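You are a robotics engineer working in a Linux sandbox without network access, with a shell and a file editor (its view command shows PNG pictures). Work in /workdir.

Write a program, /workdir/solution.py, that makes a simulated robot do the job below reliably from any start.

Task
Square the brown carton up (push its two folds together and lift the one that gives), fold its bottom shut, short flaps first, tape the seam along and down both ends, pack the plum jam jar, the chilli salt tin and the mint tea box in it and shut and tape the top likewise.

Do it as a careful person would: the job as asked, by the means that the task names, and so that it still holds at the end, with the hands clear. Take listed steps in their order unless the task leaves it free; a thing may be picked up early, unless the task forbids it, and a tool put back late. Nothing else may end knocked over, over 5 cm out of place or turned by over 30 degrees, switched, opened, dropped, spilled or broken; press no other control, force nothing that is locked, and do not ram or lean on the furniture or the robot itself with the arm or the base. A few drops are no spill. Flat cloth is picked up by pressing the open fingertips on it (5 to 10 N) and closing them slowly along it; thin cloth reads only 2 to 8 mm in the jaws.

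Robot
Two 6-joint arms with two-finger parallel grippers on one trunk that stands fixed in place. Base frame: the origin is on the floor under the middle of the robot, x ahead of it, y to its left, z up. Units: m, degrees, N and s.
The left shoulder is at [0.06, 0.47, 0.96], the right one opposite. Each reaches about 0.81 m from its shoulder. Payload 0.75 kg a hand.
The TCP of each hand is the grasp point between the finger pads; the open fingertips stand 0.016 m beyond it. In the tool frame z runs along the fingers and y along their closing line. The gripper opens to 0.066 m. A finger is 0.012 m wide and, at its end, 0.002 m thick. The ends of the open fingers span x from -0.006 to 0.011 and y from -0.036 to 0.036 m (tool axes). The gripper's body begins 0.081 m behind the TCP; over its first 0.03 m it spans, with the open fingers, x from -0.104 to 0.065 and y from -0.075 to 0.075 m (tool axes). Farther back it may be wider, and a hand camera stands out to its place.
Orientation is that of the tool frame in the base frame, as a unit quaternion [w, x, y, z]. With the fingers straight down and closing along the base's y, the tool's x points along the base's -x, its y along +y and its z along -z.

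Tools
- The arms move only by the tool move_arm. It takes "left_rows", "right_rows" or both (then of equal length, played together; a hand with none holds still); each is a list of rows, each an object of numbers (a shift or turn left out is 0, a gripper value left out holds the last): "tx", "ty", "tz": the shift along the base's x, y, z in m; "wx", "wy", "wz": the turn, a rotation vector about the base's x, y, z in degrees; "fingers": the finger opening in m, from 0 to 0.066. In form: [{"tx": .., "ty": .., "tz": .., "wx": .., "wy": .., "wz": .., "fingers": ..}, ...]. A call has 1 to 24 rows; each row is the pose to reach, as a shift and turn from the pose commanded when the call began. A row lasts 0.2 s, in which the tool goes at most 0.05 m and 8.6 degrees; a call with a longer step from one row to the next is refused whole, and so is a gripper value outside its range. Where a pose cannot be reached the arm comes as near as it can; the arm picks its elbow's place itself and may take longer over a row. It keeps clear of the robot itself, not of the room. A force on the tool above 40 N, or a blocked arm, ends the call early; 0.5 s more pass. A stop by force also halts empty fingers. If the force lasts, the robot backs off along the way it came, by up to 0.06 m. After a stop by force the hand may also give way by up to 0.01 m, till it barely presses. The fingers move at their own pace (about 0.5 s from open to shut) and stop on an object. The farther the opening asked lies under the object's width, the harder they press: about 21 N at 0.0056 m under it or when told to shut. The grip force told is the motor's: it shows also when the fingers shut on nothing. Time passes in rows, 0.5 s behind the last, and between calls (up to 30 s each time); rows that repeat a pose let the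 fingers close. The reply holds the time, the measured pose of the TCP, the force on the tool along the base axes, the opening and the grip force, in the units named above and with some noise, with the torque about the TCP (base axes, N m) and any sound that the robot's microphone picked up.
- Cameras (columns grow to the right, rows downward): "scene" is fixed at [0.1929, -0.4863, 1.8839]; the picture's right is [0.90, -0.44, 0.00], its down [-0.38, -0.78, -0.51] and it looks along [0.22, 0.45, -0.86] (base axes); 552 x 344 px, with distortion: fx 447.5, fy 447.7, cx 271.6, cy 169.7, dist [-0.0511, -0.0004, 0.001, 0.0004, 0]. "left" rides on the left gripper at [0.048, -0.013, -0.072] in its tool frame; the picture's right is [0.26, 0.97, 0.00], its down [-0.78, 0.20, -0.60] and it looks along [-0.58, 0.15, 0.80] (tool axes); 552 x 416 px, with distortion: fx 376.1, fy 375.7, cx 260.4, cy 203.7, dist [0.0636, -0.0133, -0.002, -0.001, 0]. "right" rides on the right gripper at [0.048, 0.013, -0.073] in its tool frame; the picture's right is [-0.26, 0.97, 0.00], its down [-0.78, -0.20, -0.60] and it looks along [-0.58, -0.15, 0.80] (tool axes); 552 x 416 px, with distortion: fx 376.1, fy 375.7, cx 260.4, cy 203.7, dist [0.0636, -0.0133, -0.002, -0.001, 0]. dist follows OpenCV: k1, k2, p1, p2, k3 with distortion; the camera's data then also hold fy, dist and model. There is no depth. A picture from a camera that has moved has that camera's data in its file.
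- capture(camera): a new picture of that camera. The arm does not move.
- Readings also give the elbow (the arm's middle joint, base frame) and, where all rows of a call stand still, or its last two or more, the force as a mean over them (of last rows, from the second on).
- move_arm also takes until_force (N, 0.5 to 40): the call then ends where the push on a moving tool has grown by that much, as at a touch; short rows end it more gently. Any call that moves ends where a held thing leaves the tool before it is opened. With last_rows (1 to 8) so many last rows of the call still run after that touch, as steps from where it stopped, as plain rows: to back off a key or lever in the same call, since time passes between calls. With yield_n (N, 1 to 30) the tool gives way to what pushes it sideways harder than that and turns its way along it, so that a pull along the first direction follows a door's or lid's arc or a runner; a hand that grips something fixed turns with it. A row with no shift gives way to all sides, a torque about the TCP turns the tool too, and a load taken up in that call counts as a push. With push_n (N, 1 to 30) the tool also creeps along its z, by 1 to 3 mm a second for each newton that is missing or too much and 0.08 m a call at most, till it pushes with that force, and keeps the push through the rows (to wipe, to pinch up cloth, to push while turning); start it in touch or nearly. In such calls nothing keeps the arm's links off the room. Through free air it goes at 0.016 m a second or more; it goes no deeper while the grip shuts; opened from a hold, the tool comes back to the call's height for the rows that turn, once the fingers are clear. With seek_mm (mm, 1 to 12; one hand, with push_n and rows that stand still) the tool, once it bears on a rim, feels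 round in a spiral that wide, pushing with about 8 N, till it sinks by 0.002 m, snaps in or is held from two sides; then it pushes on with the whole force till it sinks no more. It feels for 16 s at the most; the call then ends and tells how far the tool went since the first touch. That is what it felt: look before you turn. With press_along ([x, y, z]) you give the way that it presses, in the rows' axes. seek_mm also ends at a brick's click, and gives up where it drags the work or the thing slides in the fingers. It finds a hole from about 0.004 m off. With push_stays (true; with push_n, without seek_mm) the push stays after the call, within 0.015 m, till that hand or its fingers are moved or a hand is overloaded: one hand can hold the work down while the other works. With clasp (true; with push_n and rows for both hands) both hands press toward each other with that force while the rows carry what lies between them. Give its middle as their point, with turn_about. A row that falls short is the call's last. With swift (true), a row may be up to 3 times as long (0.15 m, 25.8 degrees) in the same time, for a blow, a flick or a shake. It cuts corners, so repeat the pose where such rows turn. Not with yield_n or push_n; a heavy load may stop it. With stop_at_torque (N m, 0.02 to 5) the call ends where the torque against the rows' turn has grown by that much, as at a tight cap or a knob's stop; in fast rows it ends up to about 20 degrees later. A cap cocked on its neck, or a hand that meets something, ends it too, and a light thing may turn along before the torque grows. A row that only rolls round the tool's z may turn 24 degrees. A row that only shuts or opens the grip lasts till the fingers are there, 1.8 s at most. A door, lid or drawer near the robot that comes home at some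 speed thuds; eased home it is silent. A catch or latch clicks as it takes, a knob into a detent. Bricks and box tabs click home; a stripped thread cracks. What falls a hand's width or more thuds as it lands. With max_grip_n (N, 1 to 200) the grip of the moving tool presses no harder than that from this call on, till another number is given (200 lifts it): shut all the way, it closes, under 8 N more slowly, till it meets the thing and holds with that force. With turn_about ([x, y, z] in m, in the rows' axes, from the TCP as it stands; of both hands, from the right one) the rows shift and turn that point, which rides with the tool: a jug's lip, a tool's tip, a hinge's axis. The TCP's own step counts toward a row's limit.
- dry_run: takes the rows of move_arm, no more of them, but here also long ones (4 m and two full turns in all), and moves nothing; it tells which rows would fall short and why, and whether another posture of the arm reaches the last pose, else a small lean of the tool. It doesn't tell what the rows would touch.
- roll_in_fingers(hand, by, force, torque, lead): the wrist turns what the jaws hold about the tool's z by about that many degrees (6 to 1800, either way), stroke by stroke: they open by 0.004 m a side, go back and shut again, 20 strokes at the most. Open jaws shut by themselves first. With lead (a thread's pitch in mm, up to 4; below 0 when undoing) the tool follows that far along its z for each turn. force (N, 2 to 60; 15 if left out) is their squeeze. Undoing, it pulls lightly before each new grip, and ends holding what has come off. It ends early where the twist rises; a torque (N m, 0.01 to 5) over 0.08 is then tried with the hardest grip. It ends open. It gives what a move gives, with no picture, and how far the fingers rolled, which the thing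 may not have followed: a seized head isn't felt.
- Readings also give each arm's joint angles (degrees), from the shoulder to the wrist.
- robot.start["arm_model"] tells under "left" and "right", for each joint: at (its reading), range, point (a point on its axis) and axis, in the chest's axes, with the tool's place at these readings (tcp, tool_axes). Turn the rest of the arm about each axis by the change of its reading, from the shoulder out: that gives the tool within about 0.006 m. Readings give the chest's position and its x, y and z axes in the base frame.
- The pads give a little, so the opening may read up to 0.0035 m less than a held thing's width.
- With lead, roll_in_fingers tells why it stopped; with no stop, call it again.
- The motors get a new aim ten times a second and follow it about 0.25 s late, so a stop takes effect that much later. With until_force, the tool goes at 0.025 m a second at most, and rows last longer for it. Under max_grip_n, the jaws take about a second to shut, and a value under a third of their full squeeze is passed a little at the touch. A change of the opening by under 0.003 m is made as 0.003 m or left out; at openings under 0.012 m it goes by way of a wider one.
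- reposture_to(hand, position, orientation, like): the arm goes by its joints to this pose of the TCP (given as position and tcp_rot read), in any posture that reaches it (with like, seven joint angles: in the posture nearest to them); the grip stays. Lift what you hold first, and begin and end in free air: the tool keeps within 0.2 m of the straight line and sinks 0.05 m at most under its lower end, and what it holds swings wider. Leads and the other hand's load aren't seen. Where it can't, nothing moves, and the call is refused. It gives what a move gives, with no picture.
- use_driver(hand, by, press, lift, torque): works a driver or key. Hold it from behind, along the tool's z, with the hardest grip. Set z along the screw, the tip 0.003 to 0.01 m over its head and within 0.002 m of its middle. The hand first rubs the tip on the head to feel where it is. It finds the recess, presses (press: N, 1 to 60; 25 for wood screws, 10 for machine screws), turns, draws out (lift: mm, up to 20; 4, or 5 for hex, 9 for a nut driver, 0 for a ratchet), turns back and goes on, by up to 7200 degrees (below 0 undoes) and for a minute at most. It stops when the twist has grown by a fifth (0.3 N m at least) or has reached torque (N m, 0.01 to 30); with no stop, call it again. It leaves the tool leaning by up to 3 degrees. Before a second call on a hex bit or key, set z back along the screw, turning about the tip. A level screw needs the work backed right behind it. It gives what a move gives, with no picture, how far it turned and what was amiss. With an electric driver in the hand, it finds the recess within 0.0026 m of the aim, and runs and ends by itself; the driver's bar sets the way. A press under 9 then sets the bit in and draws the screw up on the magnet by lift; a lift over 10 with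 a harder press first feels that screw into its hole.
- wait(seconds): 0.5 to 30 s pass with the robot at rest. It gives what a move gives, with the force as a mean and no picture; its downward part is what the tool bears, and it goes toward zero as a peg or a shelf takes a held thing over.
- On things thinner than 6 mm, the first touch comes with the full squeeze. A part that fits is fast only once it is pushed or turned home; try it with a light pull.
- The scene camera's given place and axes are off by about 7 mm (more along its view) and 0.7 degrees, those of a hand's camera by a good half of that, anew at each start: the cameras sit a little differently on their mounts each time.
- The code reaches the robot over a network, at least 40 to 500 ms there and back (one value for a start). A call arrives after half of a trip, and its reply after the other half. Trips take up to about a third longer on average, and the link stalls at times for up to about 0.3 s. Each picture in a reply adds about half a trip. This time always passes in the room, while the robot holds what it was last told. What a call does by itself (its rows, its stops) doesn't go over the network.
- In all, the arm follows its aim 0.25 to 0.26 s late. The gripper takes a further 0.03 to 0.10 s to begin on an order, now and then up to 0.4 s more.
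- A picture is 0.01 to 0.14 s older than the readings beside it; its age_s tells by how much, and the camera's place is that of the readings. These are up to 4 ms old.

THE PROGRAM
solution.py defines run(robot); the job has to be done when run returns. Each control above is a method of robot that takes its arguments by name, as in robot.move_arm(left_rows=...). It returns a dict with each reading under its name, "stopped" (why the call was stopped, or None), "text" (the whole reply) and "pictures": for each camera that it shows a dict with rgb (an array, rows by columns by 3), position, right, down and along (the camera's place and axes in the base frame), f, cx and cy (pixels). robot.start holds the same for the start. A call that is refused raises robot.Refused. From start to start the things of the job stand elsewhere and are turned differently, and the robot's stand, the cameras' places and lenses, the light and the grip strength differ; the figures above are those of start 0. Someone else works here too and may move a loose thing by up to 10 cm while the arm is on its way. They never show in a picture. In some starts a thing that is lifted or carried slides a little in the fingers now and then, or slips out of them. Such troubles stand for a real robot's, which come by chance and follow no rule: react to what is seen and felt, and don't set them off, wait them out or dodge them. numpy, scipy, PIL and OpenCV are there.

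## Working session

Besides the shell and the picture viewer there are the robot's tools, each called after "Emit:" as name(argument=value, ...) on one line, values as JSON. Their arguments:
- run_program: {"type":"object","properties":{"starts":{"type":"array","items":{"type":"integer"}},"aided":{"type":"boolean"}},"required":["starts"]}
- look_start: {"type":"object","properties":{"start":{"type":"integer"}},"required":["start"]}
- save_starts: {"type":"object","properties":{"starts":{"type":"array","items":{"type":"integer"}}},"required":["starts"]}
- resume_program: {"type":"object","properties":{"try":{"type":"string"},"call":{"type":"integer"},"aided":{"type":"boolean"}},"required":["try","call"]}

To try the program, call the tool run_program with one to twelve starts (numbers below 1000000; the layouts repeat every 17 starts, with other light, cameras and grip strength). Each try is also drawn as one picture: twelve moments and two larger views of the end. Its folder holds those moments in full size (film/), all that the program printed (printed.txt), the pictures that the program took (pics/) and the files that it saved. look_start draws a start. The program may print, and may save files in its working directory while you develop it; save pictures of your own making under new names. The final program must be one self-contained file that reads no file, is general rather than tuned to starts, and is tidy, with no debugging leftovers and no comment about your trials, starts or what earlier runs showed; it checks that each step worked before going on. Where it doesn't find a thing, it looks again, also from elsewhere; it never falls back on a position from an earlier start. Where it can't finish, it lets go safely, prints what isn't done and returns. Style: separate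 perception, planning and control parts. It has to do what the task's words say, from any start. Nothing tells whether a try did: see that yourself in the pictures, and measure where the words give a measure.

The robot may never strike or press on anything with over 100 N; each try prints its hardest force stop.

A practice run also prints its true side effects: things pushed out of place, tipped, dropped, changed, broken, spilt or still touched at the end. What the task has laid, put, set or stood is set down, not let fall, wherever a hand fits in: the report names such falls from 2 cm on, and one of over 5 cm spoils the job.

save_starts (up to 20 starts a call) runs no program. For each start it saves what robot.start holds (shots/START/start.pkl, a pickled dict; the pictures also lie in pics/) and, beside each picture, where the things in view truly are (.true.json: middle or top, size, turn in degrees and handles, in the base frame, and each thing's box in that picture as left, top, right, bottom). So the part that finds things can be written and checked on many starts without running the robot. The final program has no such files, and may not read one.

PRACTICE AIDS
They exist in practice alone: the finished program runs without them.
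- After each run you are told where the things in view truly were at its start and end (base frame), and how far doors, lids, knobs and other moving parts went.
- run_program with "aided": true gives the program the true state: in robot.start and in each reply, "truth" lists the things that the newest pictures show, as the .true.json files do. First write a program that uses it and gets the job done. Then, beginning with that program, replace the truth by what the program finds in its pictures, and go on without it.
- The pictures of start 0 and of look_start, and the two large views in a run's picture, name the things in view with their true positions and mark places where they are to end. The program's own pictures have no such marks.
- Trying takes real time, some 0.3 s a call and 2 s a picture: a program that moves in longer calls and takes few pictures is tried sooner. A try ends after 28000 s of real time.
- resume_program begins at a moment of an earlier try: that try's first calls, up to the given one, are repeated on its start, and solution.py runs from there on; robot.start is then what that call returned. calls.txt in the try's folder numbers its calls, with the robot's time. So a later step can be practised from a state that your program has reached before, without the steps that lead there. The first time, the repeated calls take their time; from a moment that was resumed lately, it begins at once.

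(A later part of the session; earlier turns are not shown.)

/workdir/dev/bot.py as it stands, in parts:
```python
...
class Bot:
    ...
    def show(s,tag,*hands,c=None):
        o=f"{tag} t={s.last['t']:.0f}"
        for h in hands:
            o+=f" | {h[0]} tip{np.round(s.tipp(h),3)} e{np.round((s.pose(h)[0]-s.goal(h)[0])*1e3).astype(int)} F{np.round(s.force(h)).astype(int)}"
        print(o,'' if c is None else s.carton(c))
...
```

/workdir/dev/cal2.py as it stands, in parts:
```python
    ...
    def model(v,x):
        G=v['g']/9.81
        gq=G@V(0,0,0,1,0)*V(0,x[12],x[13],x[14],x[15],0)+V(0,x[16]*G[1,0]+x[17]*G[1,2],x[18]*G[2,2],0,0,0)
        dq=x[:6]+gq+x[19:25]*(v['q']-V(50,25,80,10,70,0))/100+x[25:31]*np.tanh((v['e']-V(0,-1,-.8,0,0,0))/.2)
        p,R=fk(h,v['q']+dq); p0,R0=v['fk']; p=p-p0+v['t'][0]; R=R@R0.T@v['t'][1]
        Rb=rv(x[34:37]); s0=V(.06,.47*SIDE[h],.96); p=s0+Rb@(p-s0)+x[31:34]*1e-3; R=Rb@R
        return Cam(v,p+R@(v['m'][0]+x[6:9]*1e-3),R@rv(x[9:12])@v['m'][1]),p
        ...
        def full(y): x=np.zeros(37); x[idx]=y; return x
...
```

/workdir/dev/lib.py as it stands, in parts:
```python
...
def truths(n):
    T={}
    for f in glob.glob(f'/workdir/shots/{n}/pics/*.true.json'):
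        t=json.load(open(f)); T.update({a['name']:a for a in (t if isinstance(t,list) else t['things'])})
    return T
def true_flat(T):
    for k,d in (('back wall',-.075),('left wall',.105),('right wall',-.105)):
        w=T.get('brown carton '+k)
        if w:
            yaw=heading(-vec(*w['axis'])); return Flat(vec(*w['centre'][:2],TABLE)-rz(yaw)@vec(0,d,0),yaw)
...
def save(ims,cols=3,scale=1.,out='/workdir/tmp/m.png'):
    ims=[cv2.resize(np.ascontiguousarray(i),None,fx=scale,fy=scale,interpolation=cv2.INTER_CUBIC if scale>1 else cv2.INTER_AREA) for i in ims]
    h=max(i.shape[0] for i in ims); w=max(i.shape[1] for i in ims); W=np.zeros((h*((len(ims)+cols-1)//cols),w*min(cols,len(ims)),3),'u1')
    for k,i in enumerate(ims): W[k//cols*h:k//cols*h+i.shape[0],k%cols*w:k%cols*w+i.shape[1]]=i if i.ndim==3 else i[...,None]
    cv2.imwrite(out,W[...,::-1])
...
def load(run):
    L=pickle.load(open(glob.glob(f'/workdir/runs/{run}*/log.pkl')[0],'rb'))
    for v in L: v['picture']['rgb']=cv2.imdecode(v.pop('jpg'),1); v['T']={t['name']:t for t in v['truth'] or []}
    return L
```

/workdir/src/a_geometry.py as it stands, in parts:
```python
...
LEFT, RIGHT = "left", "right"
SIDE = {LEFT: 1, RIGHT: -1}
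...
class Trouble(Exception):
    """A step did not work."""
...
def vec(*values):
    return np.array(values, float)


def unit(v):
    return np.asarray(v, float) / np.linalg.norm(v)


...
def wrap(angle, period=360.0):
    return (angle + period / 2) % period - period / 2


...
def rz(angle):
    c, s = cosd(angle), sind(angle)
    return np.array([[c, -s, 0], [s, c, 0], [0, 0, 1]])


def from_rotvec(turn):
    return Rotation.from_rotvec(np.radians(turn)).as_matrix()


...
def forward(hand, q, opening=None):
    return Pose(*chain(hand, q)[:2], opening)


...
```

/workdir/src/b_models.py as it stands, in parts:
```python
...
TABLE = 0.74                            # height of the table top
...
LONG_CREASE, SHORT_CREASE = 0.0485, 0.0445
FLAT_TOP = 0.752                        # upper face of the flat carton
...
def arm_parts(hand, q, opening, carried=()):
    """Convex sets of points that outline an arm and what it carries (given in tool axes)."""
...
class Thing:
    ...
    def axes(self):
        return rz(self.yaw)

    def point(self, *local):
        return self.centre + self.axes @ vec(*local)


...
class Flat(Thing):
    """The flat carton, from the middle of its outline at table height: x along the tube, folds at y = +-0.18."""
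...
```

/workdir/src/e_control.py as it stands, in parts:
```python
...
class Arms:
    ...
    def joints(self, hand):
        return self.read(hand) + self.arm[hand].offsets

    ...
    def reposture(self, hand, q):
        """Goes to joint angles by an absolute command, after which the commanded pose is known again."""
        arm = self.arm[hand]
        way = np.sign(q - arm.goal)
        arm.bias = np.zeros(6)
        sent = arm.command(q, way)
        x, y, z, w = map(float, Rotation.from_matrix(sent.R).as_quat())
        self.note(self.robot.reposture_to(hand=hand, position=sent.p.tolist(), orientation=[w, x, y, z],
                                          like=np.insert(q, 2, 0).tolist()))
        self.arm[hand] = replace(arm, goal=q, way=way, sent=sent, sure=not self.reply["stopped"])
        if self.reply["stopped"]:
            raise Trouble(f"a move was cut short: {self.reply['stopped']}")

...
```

View /workdir/tmp/m.png

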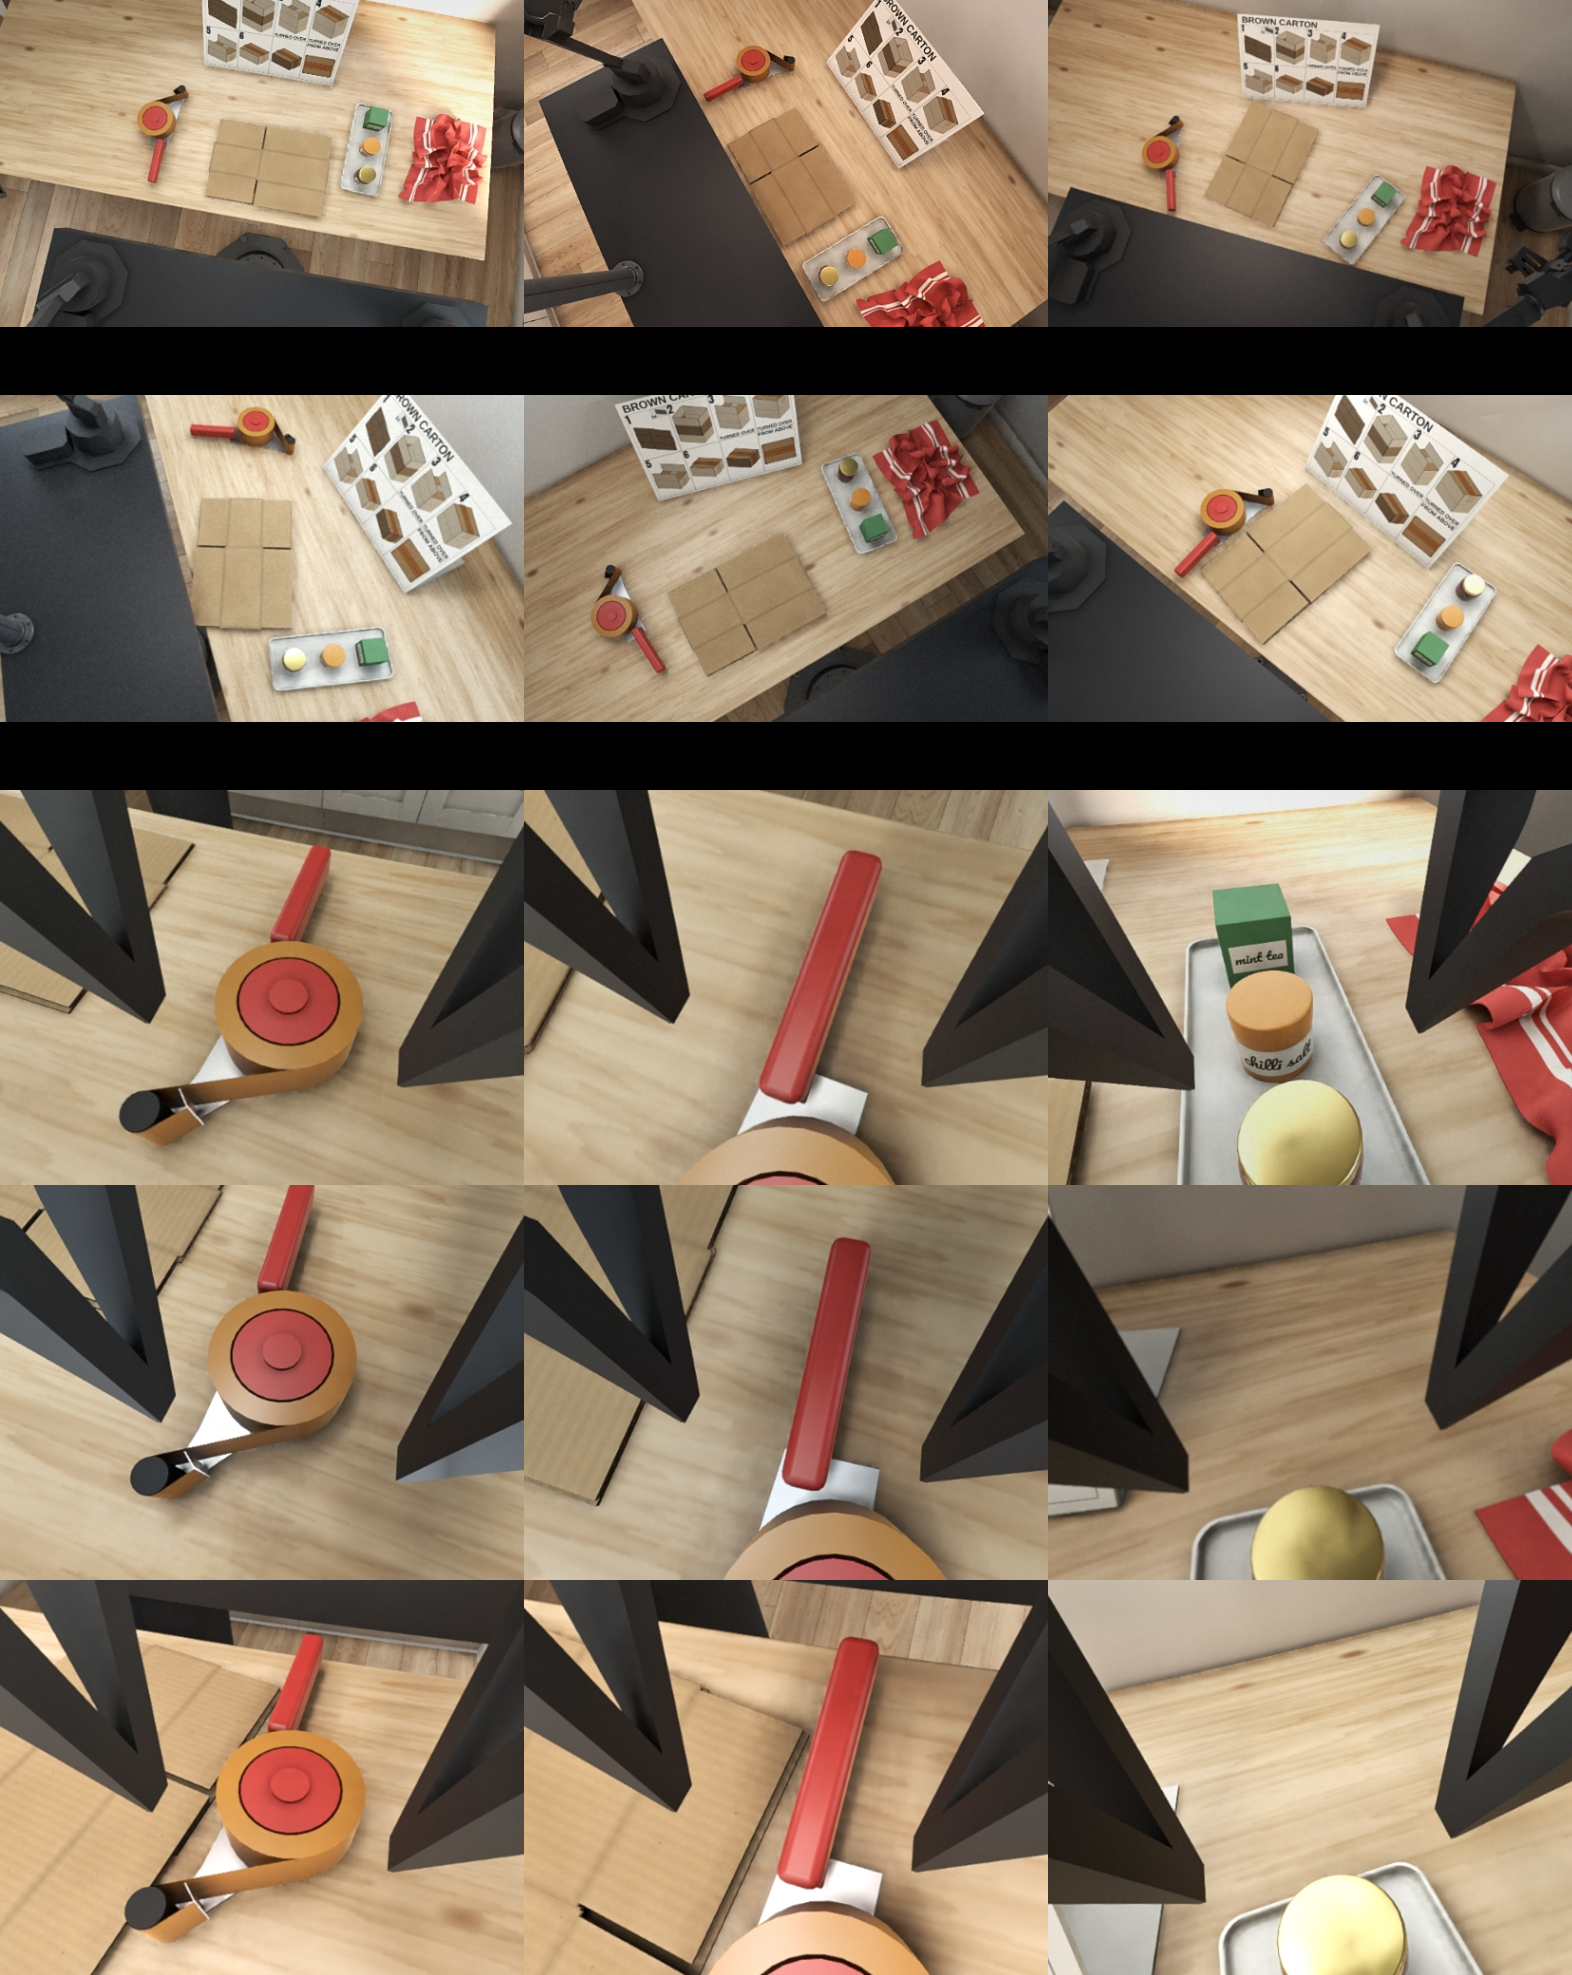

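```bash
cd /workdir; cat > src/c_perception.py <<'E'


# ======================================================================================
# Perception
# ======================================================================================

SCENE = "scene"
STEP, DARK_LINE, DARKER_LEFT = range(3)         # how an edge looks in a picture
TURNS = 12                                      # directions in which edges are mapped

Edges = namedtuple("Edges", "points along kind")
Match = namedtuple("Match", "index pixels normals tried")


@dataclass(frozen=True)
class Camera:
    position: np.ndarray
    axes: np.ndarray                            # right, down and along, as columns
    focal: np.ndarray
    middle: np.ndarray
    distortion: np.ndarray

    def project(self, points):
        local = (points - self.position) @ self.axes
        depth = np.maximum(local[..., 2], 1e-3)
        x, y = local[..., 0] / depth, local[..., 1] / depth
        k1, k2, p1, p2 = self.distortion[:4]
        r2 = np.minimum(x * x + y * y, 1.5)
        scale = 1 + r2 * (k1 + r2 * k2)
        return np.stack([x * scale + 2 * p1 * x * y + p2 * (r2 + 2 * x * x),
                         y * scale + 2 * p2 * x * y + p1 * (r2 + 2 * y * y)], -1) * self.focal + self.middle

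    def moved(self, shift, turn, about):
        return replace(self, position=about + shift + turn @ (self.position - about), axes=turn @ self.axes)


def sample(image, pixels):
    """The image's values at any array of pixels; zero outside it."""
    flat = pixels.reshape(-1, 2).astype(np.float32)
    rows = np.vstack([flat, np.zeros((-len(flat) % 1024, 2), np.float32)]).reshape(-1, 1024, 2)
    values = cv2.remap(image, rows, None, cv2.INTER_LINEAR)
    return values.reshape(-1, *image.shape[2:])[:len(flat)].reshape(pixels.shape[:-1] + image.shape[2:])


def blur(image, sigma):
    return cv2.GaussianBlur(image, (0, 0), sigma)


class View:
    """A picture, where its camera is, and which of its pixels the robot does not hide."""

    def __init__(self, name, picture, joints, errors, hiding):
        self.name, self.joints = name, joints
        u, _, v = np.linalg.svd(np.column_stack([picture["right"], picture["down"], picture["along"]]))
        self.given = Camera(vec(*picture["position"]), u @ v, vec(picture["f"], picture.get("fy", picture["f"])),
                            vec(picture["cx"], picture["cy"]), vec(*picture.get("dist", np.zeros(5))))
        self.camera = self.corrected(errors)
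        self.log = blur(np.log(picture["rgb"].astype(np.float32) + 12), 0.7)
        free = np.ones(self.log.shape[:2], np.uint8)
        for part in hiding:
            ahead = part[(part - self.camera.position) @ self.camera.axes[:, 2] > 0.015]
            if len(ahead) > 2:
                cv2.fillConvexPoly(free, cv2.convexHull(self.camera.project(ahead).astype(np.int32)), 0)
        margin = 7 if name == SCENE else 21
        self.free = cv2.erode(free, np.ones((margin, margin))).astype(np.float32)

    def corrected(self, errors):
        """The camera, given the errors of its mount (mm and degrees) and of its arm's joints."""
        camera = self.given
        camera = camera.moved(camera.axes @ errors[:3] / 1000, from_rotvec(camera.axes @ errors[3:6]), camera.position)
        if self.name == SCENE:
            return camera
        read, true = forward(self.name, self.joints), forward(self.name, self.joints + errors[6:])
        return camera.moved(true.p - read.p, true.R @ read.R.T, read.p)

    def scale(self, point):
        """Pixels to the metre at a point."""
        return self.camera.focal[0] / np.linalg.norm(point - self.camera.position)

    def sees(self, points, boxes=()):
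        """Which points are in the picture, with neither the robot nor a box before them."""
        seen = sample(self.free, self.camera.project(points)) > 0.99
        for box in boxes:
            start = (points - box.centre) @ box.axes
            ray = (self.camera.position - points) @ box.axes + 1e-12
            ends = (np.stack([-box.half, box.half])[:, None] * 0.999 - start) / ray
            enter, leave = ends.min(0).max(1), ends.max(0).min(1)
            seen &= (enter > leave) | (leave * np.linalg.norm(ray, axis=1) < 0.001)
        return seen

    def edge_maps(self, slack):
        """How much an edge of each direction stands out within so many pixels of each pixel."""
        smooth = blur(self.log, max(0.6, slack / 4))
        dx, dy = (cv2.Sobel(smooth, -1, *order) / 8 for order in ((1, 0), (0, 1)))
        xx, xy, yy = (blur((a * b).sum(2), max(1.0, slack / 3)) for a, b in ((dx, dx), (dx, dy), (dy, dy)))
        size = np.sqrt(np.hypot(xx - yy, 2 * xy))
        strength = size / (size + 0.012 / max(1.0, slack / 4)) * self.free
        direction = np.degrees(np.arctan2(2 * xy, xx - yy)) / 2
        maps = []
        for turn in np.arange(TURNS) * 180 / TURNS:
            found = blur((strength * np.exp(-(wrap(direction - turn, 180) / 14) ** 2)).astype(np.float32), slack / 2)
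            maps.append((found - blur(found, 3 * slack)) * self.free)
        return np.vstack(maps)


def line_edges(segments, spacing=0.008):
    """Edges from (start, end, kind) triples."""
    rows = []
    for start, end, kind in segments:
        start, run = vec(*start), vec(*end) - start
        count = max(2, round(np.linalg.norm(run) / spacing))
        rows += [(start + run * (index + 0.5) / count, unit(run), kind) for index in range(count)]
    return Edges(*map(np.array, zip(*rows)))


def circle_segments(centre, radius, kind, count=16):
    corners = [vec(*centre) + rz(360 * index / count) @ X * radius * 1.012 for index in range(count + 1)]
    return [(start, end, kind) for start, end in zip(corners, corners[1:])]


def placed(edges, origin, axes):
    return Edges(origin + edges.points @ axes.T, edges.along @ axes.T, edges.kind)


def picked(edges, index):
    return Edges(*(field[index] for field in edges))


def flat_edges():
    """Outline, slots and creases of the flat carton's upper layer."""
    def at(x, y):
        return x, y, FLAT_TOP - TABLE - 0.035 * max(y - 0.03, 0)

    segments = [(at(-0.04, 0.03), at(0.04, 0.03), DARK_LINE)]
    for s in (1, -1):
        near, far = sorted((s * 0.055, s * 0.115))
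        segments += [(at(s * 0.1235, -0.175), at(s * 0.1235, 0.025), STEP),
                     (at(near, -0.177), at(far, -0.177), STEP), (at(near, 0.177), at(far, 0.177), STEP),
                     (at(near, 0.027), at(far, 0.027), DARKER_LEFT), (at(far, 0.033), at(near, 0.033), DARKER_LEFT),
                     (at(s * LONG_CREASE, -0.175), at(s * LONG_CREASE, 0.025), DARK_LINE),
                     (at(s * SHORT_CREASE, 0.035), at(s * SHORT_CREASE, 0.175), DARK_LINE)]
    return line_edges(segments)


FLAT_EDGES = flat_edges()


def image_normals(camera, edges):
    """Pixels of the edge points, and the unit vectors to the left of the edges there."""
    pixels = camera.project(edges.points)
    along = camera.project(edges.points + 0.001 * edges.along) - pixels
    along /= np.linalg.norm(along, axis=-1, keepdims=True) + 1e-9
    return pixels, along[..., ::-1] * (1, -1)


def match_edges(view, edges, boxes, reach):
    """Finds each visible edge point within so many pixels across its edge."""
    index = np.flatnonzero(view.sees(edges.points, boxes))
    if not len(index):
        return Match(index, np.zeros((0, 2)), np.zeros((0, 2)), 0)
    edges = picked(edges, index)
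    pixels, normals = image_normals(view.camera, edges)
    wide = int(np.clip(0.0035 * view.scale(edges.points.mean(0)), 2, 5))
    across, along = np.arange(-reach - wide, reach + wide + 1), np.arange(-wide, wide + 1)
    grid = (pixels[:, None, None] + across[:, None, None] * normals[:, None, None]
            + along[:, None] * (normals[:, ::-1] * (1, -1))[:, None, None])
    colour = sample(view.log, grid).mean(2)
    light, count = colour.mean(2), 2 * reach + 1
    change = colour[:, wide + 1:][:, :count] - colour[:, wide - 1:][:, :count]
    line = (light[:, :count] + light[:, -count:]) / 2 - light[:, wide:-wide]
    response = np.choose(edges.kind[:, None], [np.linalg.norm(change, axis=2), line, -change.mean(2)])
    best = (response * (1 - 0.5 * np.linspace(-1, 1, count) ** 2)).argmax(1)
    before, peak, after = (response[np.arange(len(best)), np.clip(best + k, 0, count - 1)] for k in (-1, 0, 1))
    offset = best - reach + np.clip(0.5 * (before - after) / np.minimum(before - 2 * peak + after, -1e-6), -1, 1)
    free = sample(view.free, grid[:, :, wide]).min(1) > 0.99
    good = free & (best > 0) & (best < count - 1) & (peak > 0.02)
    return Match(index[good], (pixels + normals * offset[:, None])[good], normals[good], free.sum())


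def fit_edges(views, model, spread, reaches, camera=lambda view, values: view.camera):
    """Fits values, zero beforehand give or take their spread, so that a model's edges lie on those in the views.

    model(values) gives edges and the boxes that may hide them. Returns the values, their uncertainty,
    and for each view how many edge points were confirmed and how many were looked for.
    """
    values = np.zeros(len(spread))

    def misses(values):
        points = model(values)[0].points
        return [((camera(view, values).project(points[match.index]) - match.pixels) * match.normals).sum(1)
                for view, match in zip(views, matches)]

    for reach in reaches:
        for view in views:
            view.camera = camera(view, values)
        edges, boxes = model(values)
        matches = [match_edges(view, edges, boxes, max(2, round(reach * (0.5 if view.name == SCENE else 1))))
                   for view in views]
        noise = np.concatenate([np.full(len(match.index), max(0.8, reach / 4) * (0.6 if view.name == SCENE else 1))
                                for view, match in zip(views, matches)])
        miss = np.concatenate(misses(values)) / noise
        slopes = np.column_stack([(np.concatenate(misses(values + 0.01 * step)) / noise - miss) / 0.01
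                                  for step in np.diag(spread)])
        change = np.zeros(len(spread))
        for softness in (9, 4, 2, 1, 1, 1):
            weighted = slopes.T / (1 + (miss + slopes @ change) ** 2 / softness) / 4
            covariance = np.linalg.inv(weighted @ slopes + np.eye(len(spread)))
            change = -covariance @ (weighted @ miss + values / spread)
        values = values + change * spread
    counts = [((np.abs(miss) < (1.0 if view.name == SCENE else 2.0)).sum(), match.tried)
              for view, miss, match in zip(views, misses(values), matches)]
    return values, np.sqrt(np.diag(covariance)) * spread, np.array(counts)


def edge_scores(view, maps, edges, shifts):
    """How well a view's edge maps bear out edges, for each of many shifts of them."""
    normals = image_normals(view.camera, edges)[1]
    turn = np.round(np.degrees(np.arctan2(normals[:, 1], normals[:, 0])) * TURNS / 180).astype(int) % TURNS
    pixels = view.camera.project(edges.points + shifts[:, None])
    height = view.free.shape[0]
    inside = (pixels[..., 1] > 0) & (pixels[..., 1] < height - 1)
    pixels[..., 1] += turn * height
    return (sample(maps, pixels) * inside).sum(1)


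def table_grid(low, high, step):
    return np.array(list(product(np.arange(low[0], high[0] + 1e-6, step), np.arange(low[1], high[1] + 1e-6, step), [0])))


def nudged(thing, values):
    """The thing shifted by the first two values and turned by the third."""
    return replace(thing, centre=thing.centre + vec(*values[:2], 0), yaw=wrap(thing.yaw + values[2]))


def search(views, shape, thing, shifts, turns, step, keep):
    """The few best poses, all unlike each other, among shifts and turns of a thing with that shape."""
    scores = np.zeros((len(turns), len(shifts)))
    for view in views:
        maps = view.edge_maps(max(1.5, 0.7 * step * view.scale(thing.centre)))
        for row, turn in zip(scores, turns):
            edges, boxes = shape(nudged(thing, (0, 0, turn)))
            edges = picked(edges, slice(None, None, 2))
            if boxes:
                edges = picked(edges, view.sees(edges.points, boxes))
            if len(edges.points):
                row += edge_scores(view, maps, edges, shifts)
    found = []
    for _ in range(keep):
        turn, shift = np.unravel_index(scores.argmax(), scores.shape)
        found.append(nudged(thing, (*shifts[shift, :2], turns[turn])))
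        scores[np.ix_(np.abs(wrap(turns - turns[turn])) < 13, np.linalg.norm(shifts - shifts[shift], axis=1) < 2.5 * step)] = -9
    return found


def flat_shape(flat):
    return placed(FLAT_EDGES, flat.centre, flat.axes), ()


def fit_pose(views, shape, thing, reaches=(8, 6, 4, 3)):
    """The thing moved onto its edges in the views, and the share of its edge points that confirm it."""
    values, _, counts = fit_edges(views, lambda values: shape(nudged(thing, values)), vec(0.01, 0.01, 5), reaches)
    return nudged(thing, values), counts[:, 0].sum() / max(counts[:, 1].sum(), 0.5 * len(shape(thing)[0].points))


def find_flat(views):
    """The flat carton anywhere on the table."""
    guesses = search(views, flat_shape, Flat(TABLE * Z, 0), table_grid((0.26, -0.2), (0.62, 0.3), 0.01),
                     np.arange(-180, 180, 4.0), 0.01, 6)
    return max((fit_pose(views, flat_shape, guess) for guess in guesses), key=lambda fit: fit[1])
E
cat >> dev/lib.py <<'E'
ERR0={LEFT:np.zeros(12),RIGHT:np.zeros(12),'scene':np.zeros(6)}
def mkview(v,E=ERR0):
    r=v['reply']; q={h:np.delete(r[h+'_joint angles'],2) for h in SIDE}
    parts=[p for h in SIDE for p in arm_parts(h,q[h]+E[h][6:],r[h+'_gripper_width'])]
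    w=View(v['camera'],v['picture'],q.get(v['camera']),E[v['camera']],parts); w.rgb=v['picture']['rgb']; return w
def draw(w,edges=None,boxes=(),k=1,col=(0,255,0)):
    im=cv2.resize(w.rgb,None,fx=k,fy=k,interpolation=cv2.INTER_CUBIC); m=cv2.resize(w.free,None,fx=k,fy=k)<.5; im[m]=im[m]*.7+vec(0,0,70)
    if edges is not None:
        for u in w.camera.project(edges.points[w.sees(edges.points,boxes)]): cv2.circle(im,tuple(np.round((u+.5)*k-.5).astype(int)),1,col,-1)
    return im if w.name=='scene' else im[::-1,::-1]
E
python3 - <<'E'
exec(open('/workdir/dev/lib.py').read())
ims=[]
for r in (102,105,109,110,113,117):
    L=load(f'062_start{r}'); w=mkview(L[0]); t=time.time(); f,s=find_flat([w]); T=true_flat(L[0]['T'])
    print(r,(f.centre-T.centre)*1e3,round(f.yaw-T.yaw,1),'%.2f'%s,'%.1fs'%(time.time()-t))
for n in range(17):
    s=start(n); w=mkview(dict(reply=s,camera='scene',picture=s['pictures']['scene'])); f,sc=find_flat([w]); T=true_flat(truths(n))
    print(n,(f.centre-T.centre)*1e3,round(f.yaw-T.yaw,1),'%.2f'%sc)
    if n in(1,2,3,6): ims.append(draw(w,*flat_shape(f)))
ims+=[draw(mkview(L[k])) for k in (3,10)]
save(ims,3)
E
```

```text
Traceback (most recent call last):
  File "<stdin>", line 5, in <module>
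AttributeError: 'NoneType' object has no attribute 'centre'
```

View /workdir/tmp/m.png

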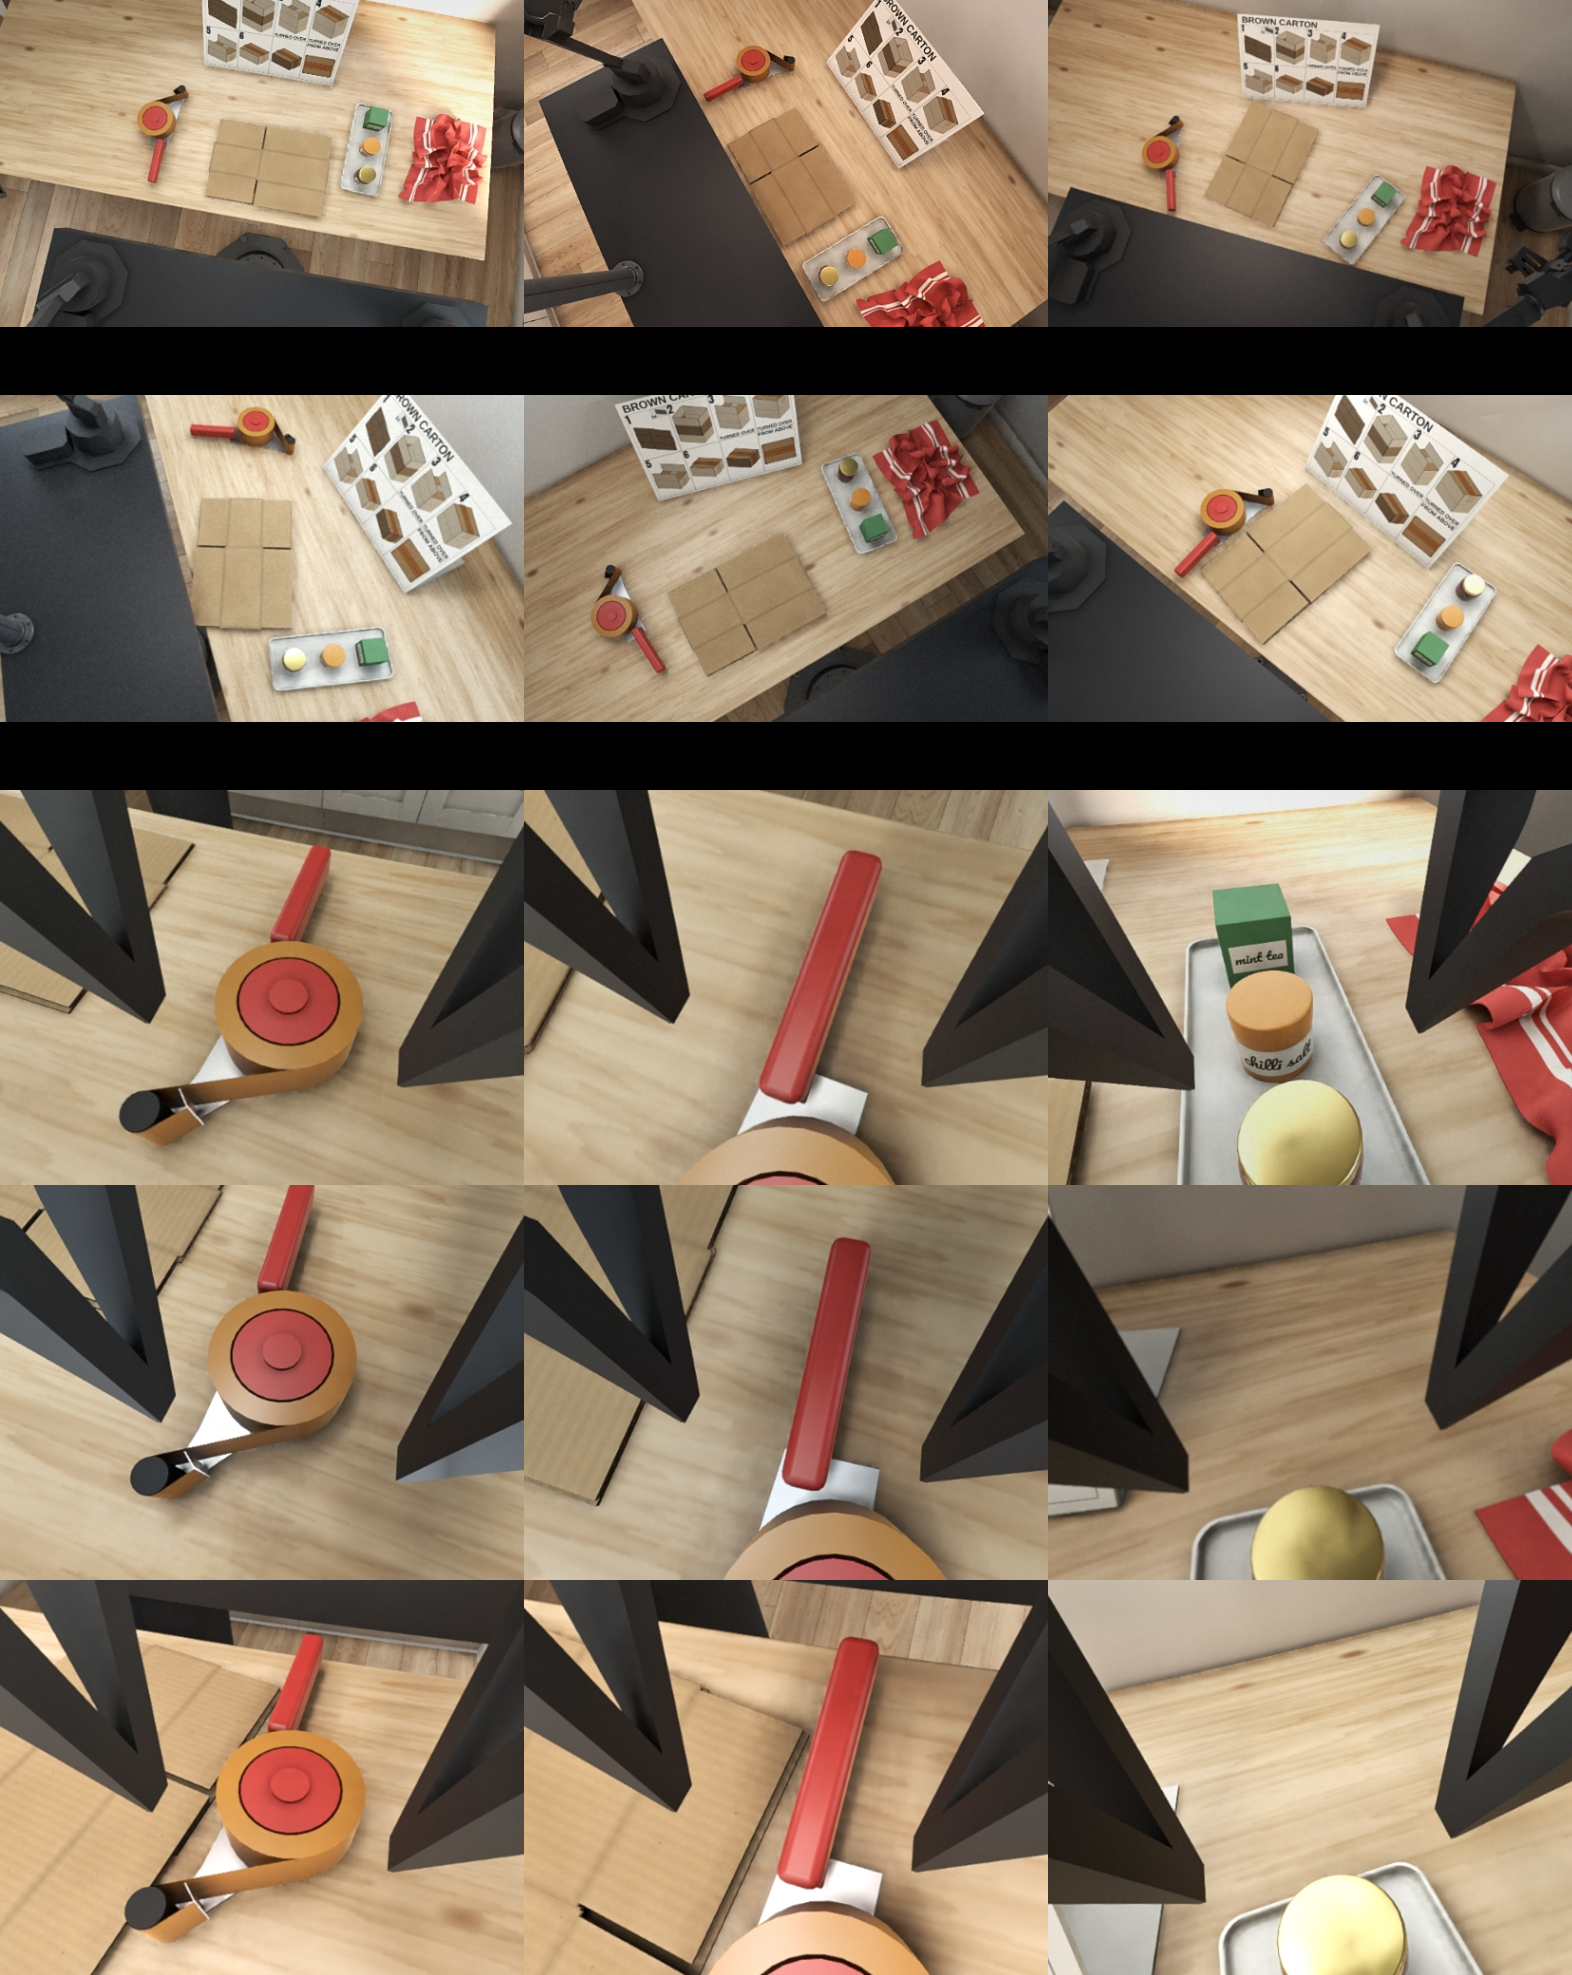

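```bash
cd /workdir; cat > dev/t1.py <<'E'
exec(open('/workdir/dev/lib.py').read())
ims=[]
for r in (102,105,109,110,113,117):
    L=load(f'062_start{r}'); w=mkview(L[0]); t=time.time(); f,s=find_flat([w]); T=true_flat(truths(r%17))
    print(r,(f.centre-T.centre)*1e3,round(f.yaw-T.yaw,1),'%.2f'%s,'%.1fs'%(time.time()-t),len(L[0]['T']),len(L[3]['T']),len(L[-1]['T']))
for n in range(17):
    s=start(n); w=mkview(dict(reply=s,camera='scene',picture=s['pictures']['scene'])); f,sc=find_flat([w]); T=true_flat(truths(n))
    print(n,(f.centre-T.centre)[:2]*1e3,round(f.yaw-T.yaw,1),'%.2f'%sc,end='; ')
    if n in(1,2,3,6): ims.append(draw(w,*flat_shape(f)))
ims+=[draw(mkview(L[k])) for k in (3,10)]
save(ims,3)
E
python3 dev/t1.py
```

```text
102 [5.017 5.551 0.   ] 0.3 0.86 1.6s 5 16 16
105 [-0.347 -9.341  0.   ] -0.1 0.92 1.1s 7 16 16
109 [-9.481 -5.236  0.   ] 0.4 0.88 1.1s 6 16 15
110 [-0.243 10.651  0.   ] 0.5 0.89 1.0s 6 16 16
113 [15.475  6.193  0.   ] -0.6 0.94 1.0s 6 14 16
117 [17.25  11.403  0.   ] 0.4 0.94 1.0s 6 16 16
0 [-7.48  11.064] -0.2 0.99; 1 [14.345 -5.902] 0.1 0.90; 2 [10.997 15.144] -0.3 0.93; 3 [ 6.669 -1.02 ] 0.4 0.92; 4 [9.656 6.797] 0.5 0.97; 5 [-7.266 16.412] -0.3 0.99; 6 [-1.318 -8.164] 0.4 0.91; 7 [ -7.944 -10.208] -0.1 0.80; 8 [-11.238  12.655] 0.3 0.77; 9 [-2.348 -2.927] -0.2 0.80; 10 [ 6.304 -1.245] 0.2 0.90; 11 [-3.355 -1.985] -1.0 0.92; 12 [-10.502  -8.387] -0.1 0.93; 13 [  2.838 -18.748] -0.0 0.91; 14 [ 6.944 -3.956] -0.5 0.93; 15 [-2.116  8.626] 0.5 0.88; 16 [-17.887  -6.997] 0.2 0.97; 
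```

View /workdir/tmp/m.png

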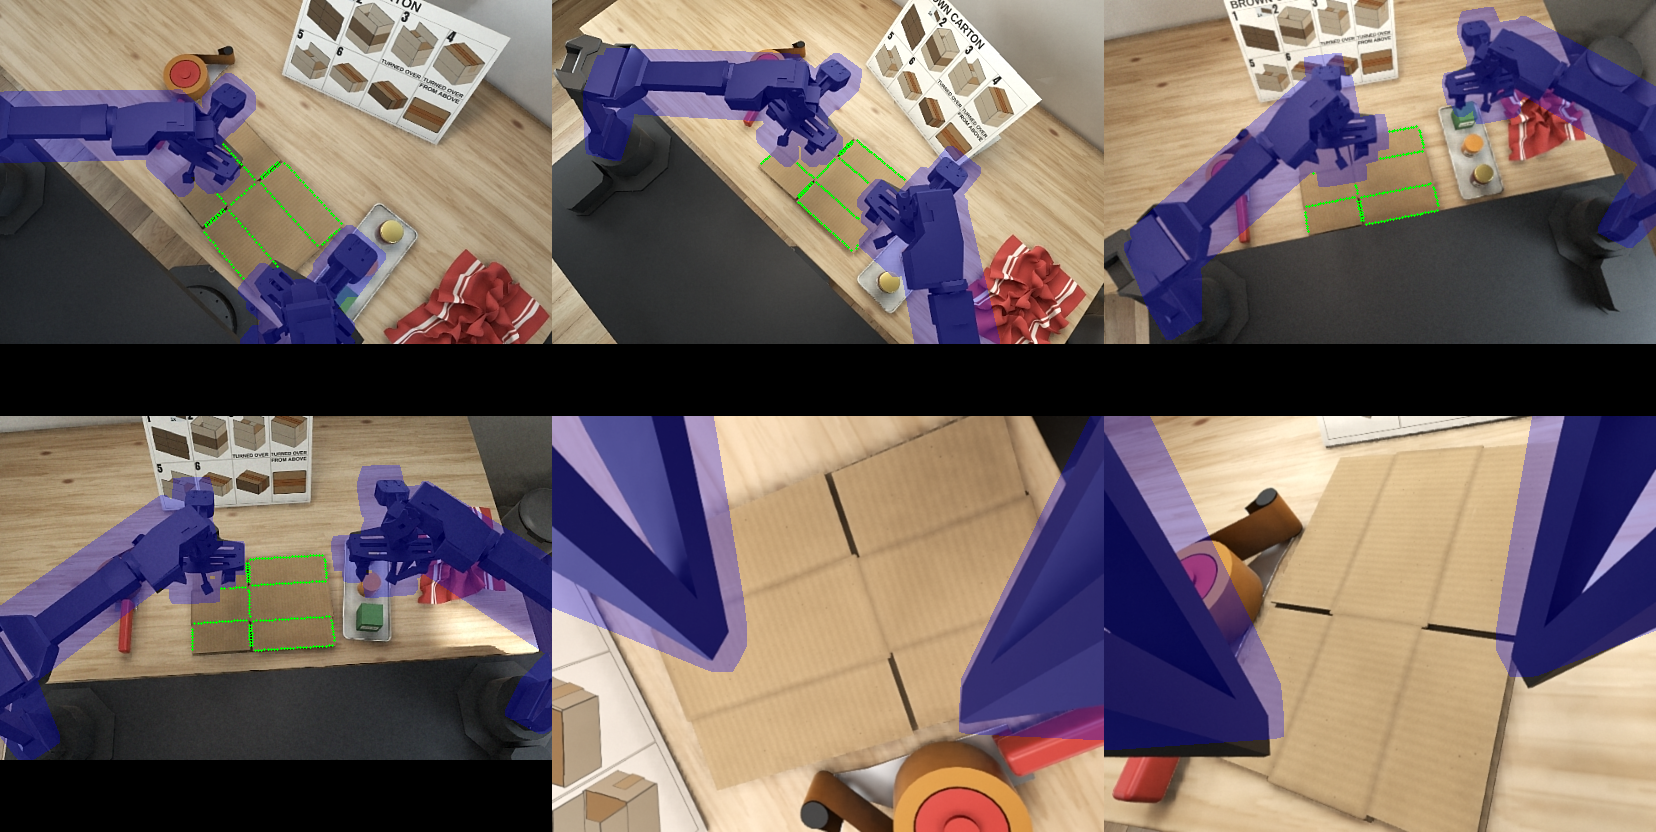

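```bash
cd /workdir; python3 - <<'E'
s=open('src/c_perception.py').read()
s=s.replace('''    for reach in reaches:
        for view in views:
            view.camera = camera(view, values)
        edges''','''    for reach in reaches:
        edges''').replace('''        values = values + change * spread
''','''        values = values + change * spread
        for view in views:
            view.camera = camera(view, values)
''').replace("(9, 4, 2, 1, 1, 1)","(1e4, 300, 30, 6, 2, 1, 1, 1)").replace("else 21","else 31")
s+='''

ERROR_SPREAD = {SCENE: vec(6, 6, 9, 0.7, 0.7, 0.7),
                LEFT: vec(4, 4, 4, 0.45, 0.45, 0.45, 1, 1, 1, 3, 3, 4),
                RIGHT: vec(4, 4, 4, 0.45, 0.45, 0.45, 1, 1, 1, 3, 3, 4)}


def register(view, flat):
    """Moves a hand's camera to where it sees the flat carton as its picture does. Tells how well that went."""
    fits, given = [], view.camera
    for guess in search([view], flat_shape, flat, table_grid((-0.06, -0.06), (0.06, 0.06), 0.006),
                        np.arange(-14, 14.1, 2), 0.008, 3):
        view.camera = first = given.moved(flat.centre - guess.centre, rz(flat.yaw - guess.yaw), guess.centre)
        counts = fit_edges([view], lambda values: flat_shape(flat), vec(0.01, 0.01, 0.015, 4, 4, 4), (14, 10, 7, 5, 4),
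                           lambda _, values: first.moved(values[:3], from_rotvec(values[3:]), flat.centre))[2][0]
        fits.append((counts[0] / max(counts[1], 80), view.camera))
        view.camera = given
    share, view.camera = max(fits, key=lambda fit: fit[0])
    return share


def calibrate(scene, hand_views, flat):
    """Errors of the cameras' mounts and of the joints, and the true place of the flat carton that all views show."""
    views = [scene] + [view for view in hand_views if register(view, flat) > 0.55]
    ends = np.cumsum([3] + [len(spread) for spread in ERROR_SPREAD.values()])

    def errors(values):
        return dict(zip(ERROR_SPREAD, np.split(values, ends)[1:]))

    values, _, counts = fit_edges(views, lambda values: flat_shape(nudged(flat, values)),
                                  np.r_[0.03, 0.03, 3, np.concatenate(list(ERROR_SPREAD.values()))], (5, 10, 6, 4, 4),
                                  lambda view, values: view.corrected(errors(values)[view.name]))
    agreeing = [view.name for view, (good, tried) in zip(views, counts) if good > 0.5 * tried]
    if SCENE not in agreeing or min(map(agreeing.count, SIDE)) < 5:
        raise Trouble("the views of the flat carton do not agree")
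    return errors(values), nudged(flat, values)
'''
open('src/c_perception.py','w').write(s)
E
cat > dev/t2.py <<'E'
exec(open('/workdir/dev/lib.py').read())
np.set_printoptions(precision=1)
ff=fit_edges
def fit_edges(*a):
    o=ff(*a)
    if len(o[0])>9: print('   share',(o[2][:,0]/o[2][:,1]*100).astype(int),o[2][:,1].min())
    return o
for r in sys.argv[1:]:
    L=load(f'062_start{r}'); W=[mkview(v) for v in L[:15]]; t=time.time(); f,s=find_flat(W[:1]); T=true_flat(truths(int(r)%17))
    E,f=calibrate(W[0],W[1:],f); pickle.dump(E,open(f'tmp/E{r}.pkl','wb'))
    print(r,(f.centre-T.centre)*1e3,round(f.yaw-T.yaw,1),'%.1fs'%(time.time()-t),*E.values())
E
python3 dev/t2.py 102 105 109 110 113 117
```

```text
   share [ 91  99  97  99  89 100  95 100  98  95  96  98  96  99  93] 100
102 [-3.8 -3.7  0. ] -0.5 5.2s [ 1.9  1.7 14.2 -0.5  0.3  0.8] [-0.1 -3.7  3.6 -0.  -0.3 -0.2 -0.   0.   0.2  1.   0.7  0.4] [-5.2  0.6 -8.8 -0.1  0.   0.1  0.4  0.1  0.5 -2.6  1.1  1.9]
   share [91 92 94 96 94 91 97 91 97 94 99 92 95 98 99] 87
105 [-1.1 -0.1  0. ] 0.4 4.9s [-0.3 -0.5  3.7  0.4 -0.3 -0.4] [ 4.4  1.2  7.1 -0.3  0.1  0.1 -1.4  0.  -0.3  2.5  2.7 -5.5] [-0.6 -2.2  3.6  0.2  0.1  0.1  1.5  0.6 -0.6 -3.6  0.   1.2]
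   share [88 98 94 95 93 93 92 96 97 97 97 98 97 96 98] 110
109 [-0.6  3.4  0. ] -0.0 4.7s [-1.1 -1.1  0.5  0.3 -0.2  0.5] [-0.8 -3.6 -4.3  0.1  0.4  0.2 -1.9  0.1  0.   2.7  1.8  0.9] [ 1.1  3.9  1.6 -0.2  0.1  0.1 -0.5 -0.2  0.1  2.6 -0.6  2.3]
   share [90 94 95 96 95 96 97 95 92 97 92 94 92 94 95] 94
110 [ 1.7 -1.9  0. ] -0.1 4.4s [  0.4   2.4 -10.7  -0.5   0.3   0.5] [ 1.1  3.3 -0.5 -0.1 -0.3 -0.3  1.8  0.4 -0.1 -4.2 -1.6 -1.1] [ 8.3 -1.8 -2.4 -0.1  0.2  0.   0.7  0.2 -0.1 -2.7  0.2 -0.3]
   share [ 92  99  95 100 100  97  96 100  94  99 100  97  97  98 100] 101
113 [-3.3 -0.1  0. ] -0.5 4.4s [ 2.8  2.1  3.9 -0.6  0.5 -0.2] [ 0.7 -1.7 -2.4  0.  -0.3 -0.2  1.7  0.6 -0.4 -3.3  0.2 -1.8] [-3.1 -0.9  4.7 -0.3  0.2  0.1  0.2 -0.2  0.7 -1.2  0.3 -2.2]
   share [ 95  99  98  98  99  97  95  99  92  94  95  95  96 100  94] 104
117 [1. 3. 0.] 0.1 4.5s [-0.7  1.8 -2.  -0.8 -0.2  0.3] [-1.4 -3.7 -1.5 -0.3  0.   0.  -0.3  0.2 -0.2  0.3  0.3  1.7] [ 0.7  3.4  1.7  0.1  0.1  0.1 -1.   0.1 -0.2  3.2 -0.3  0.9]
```

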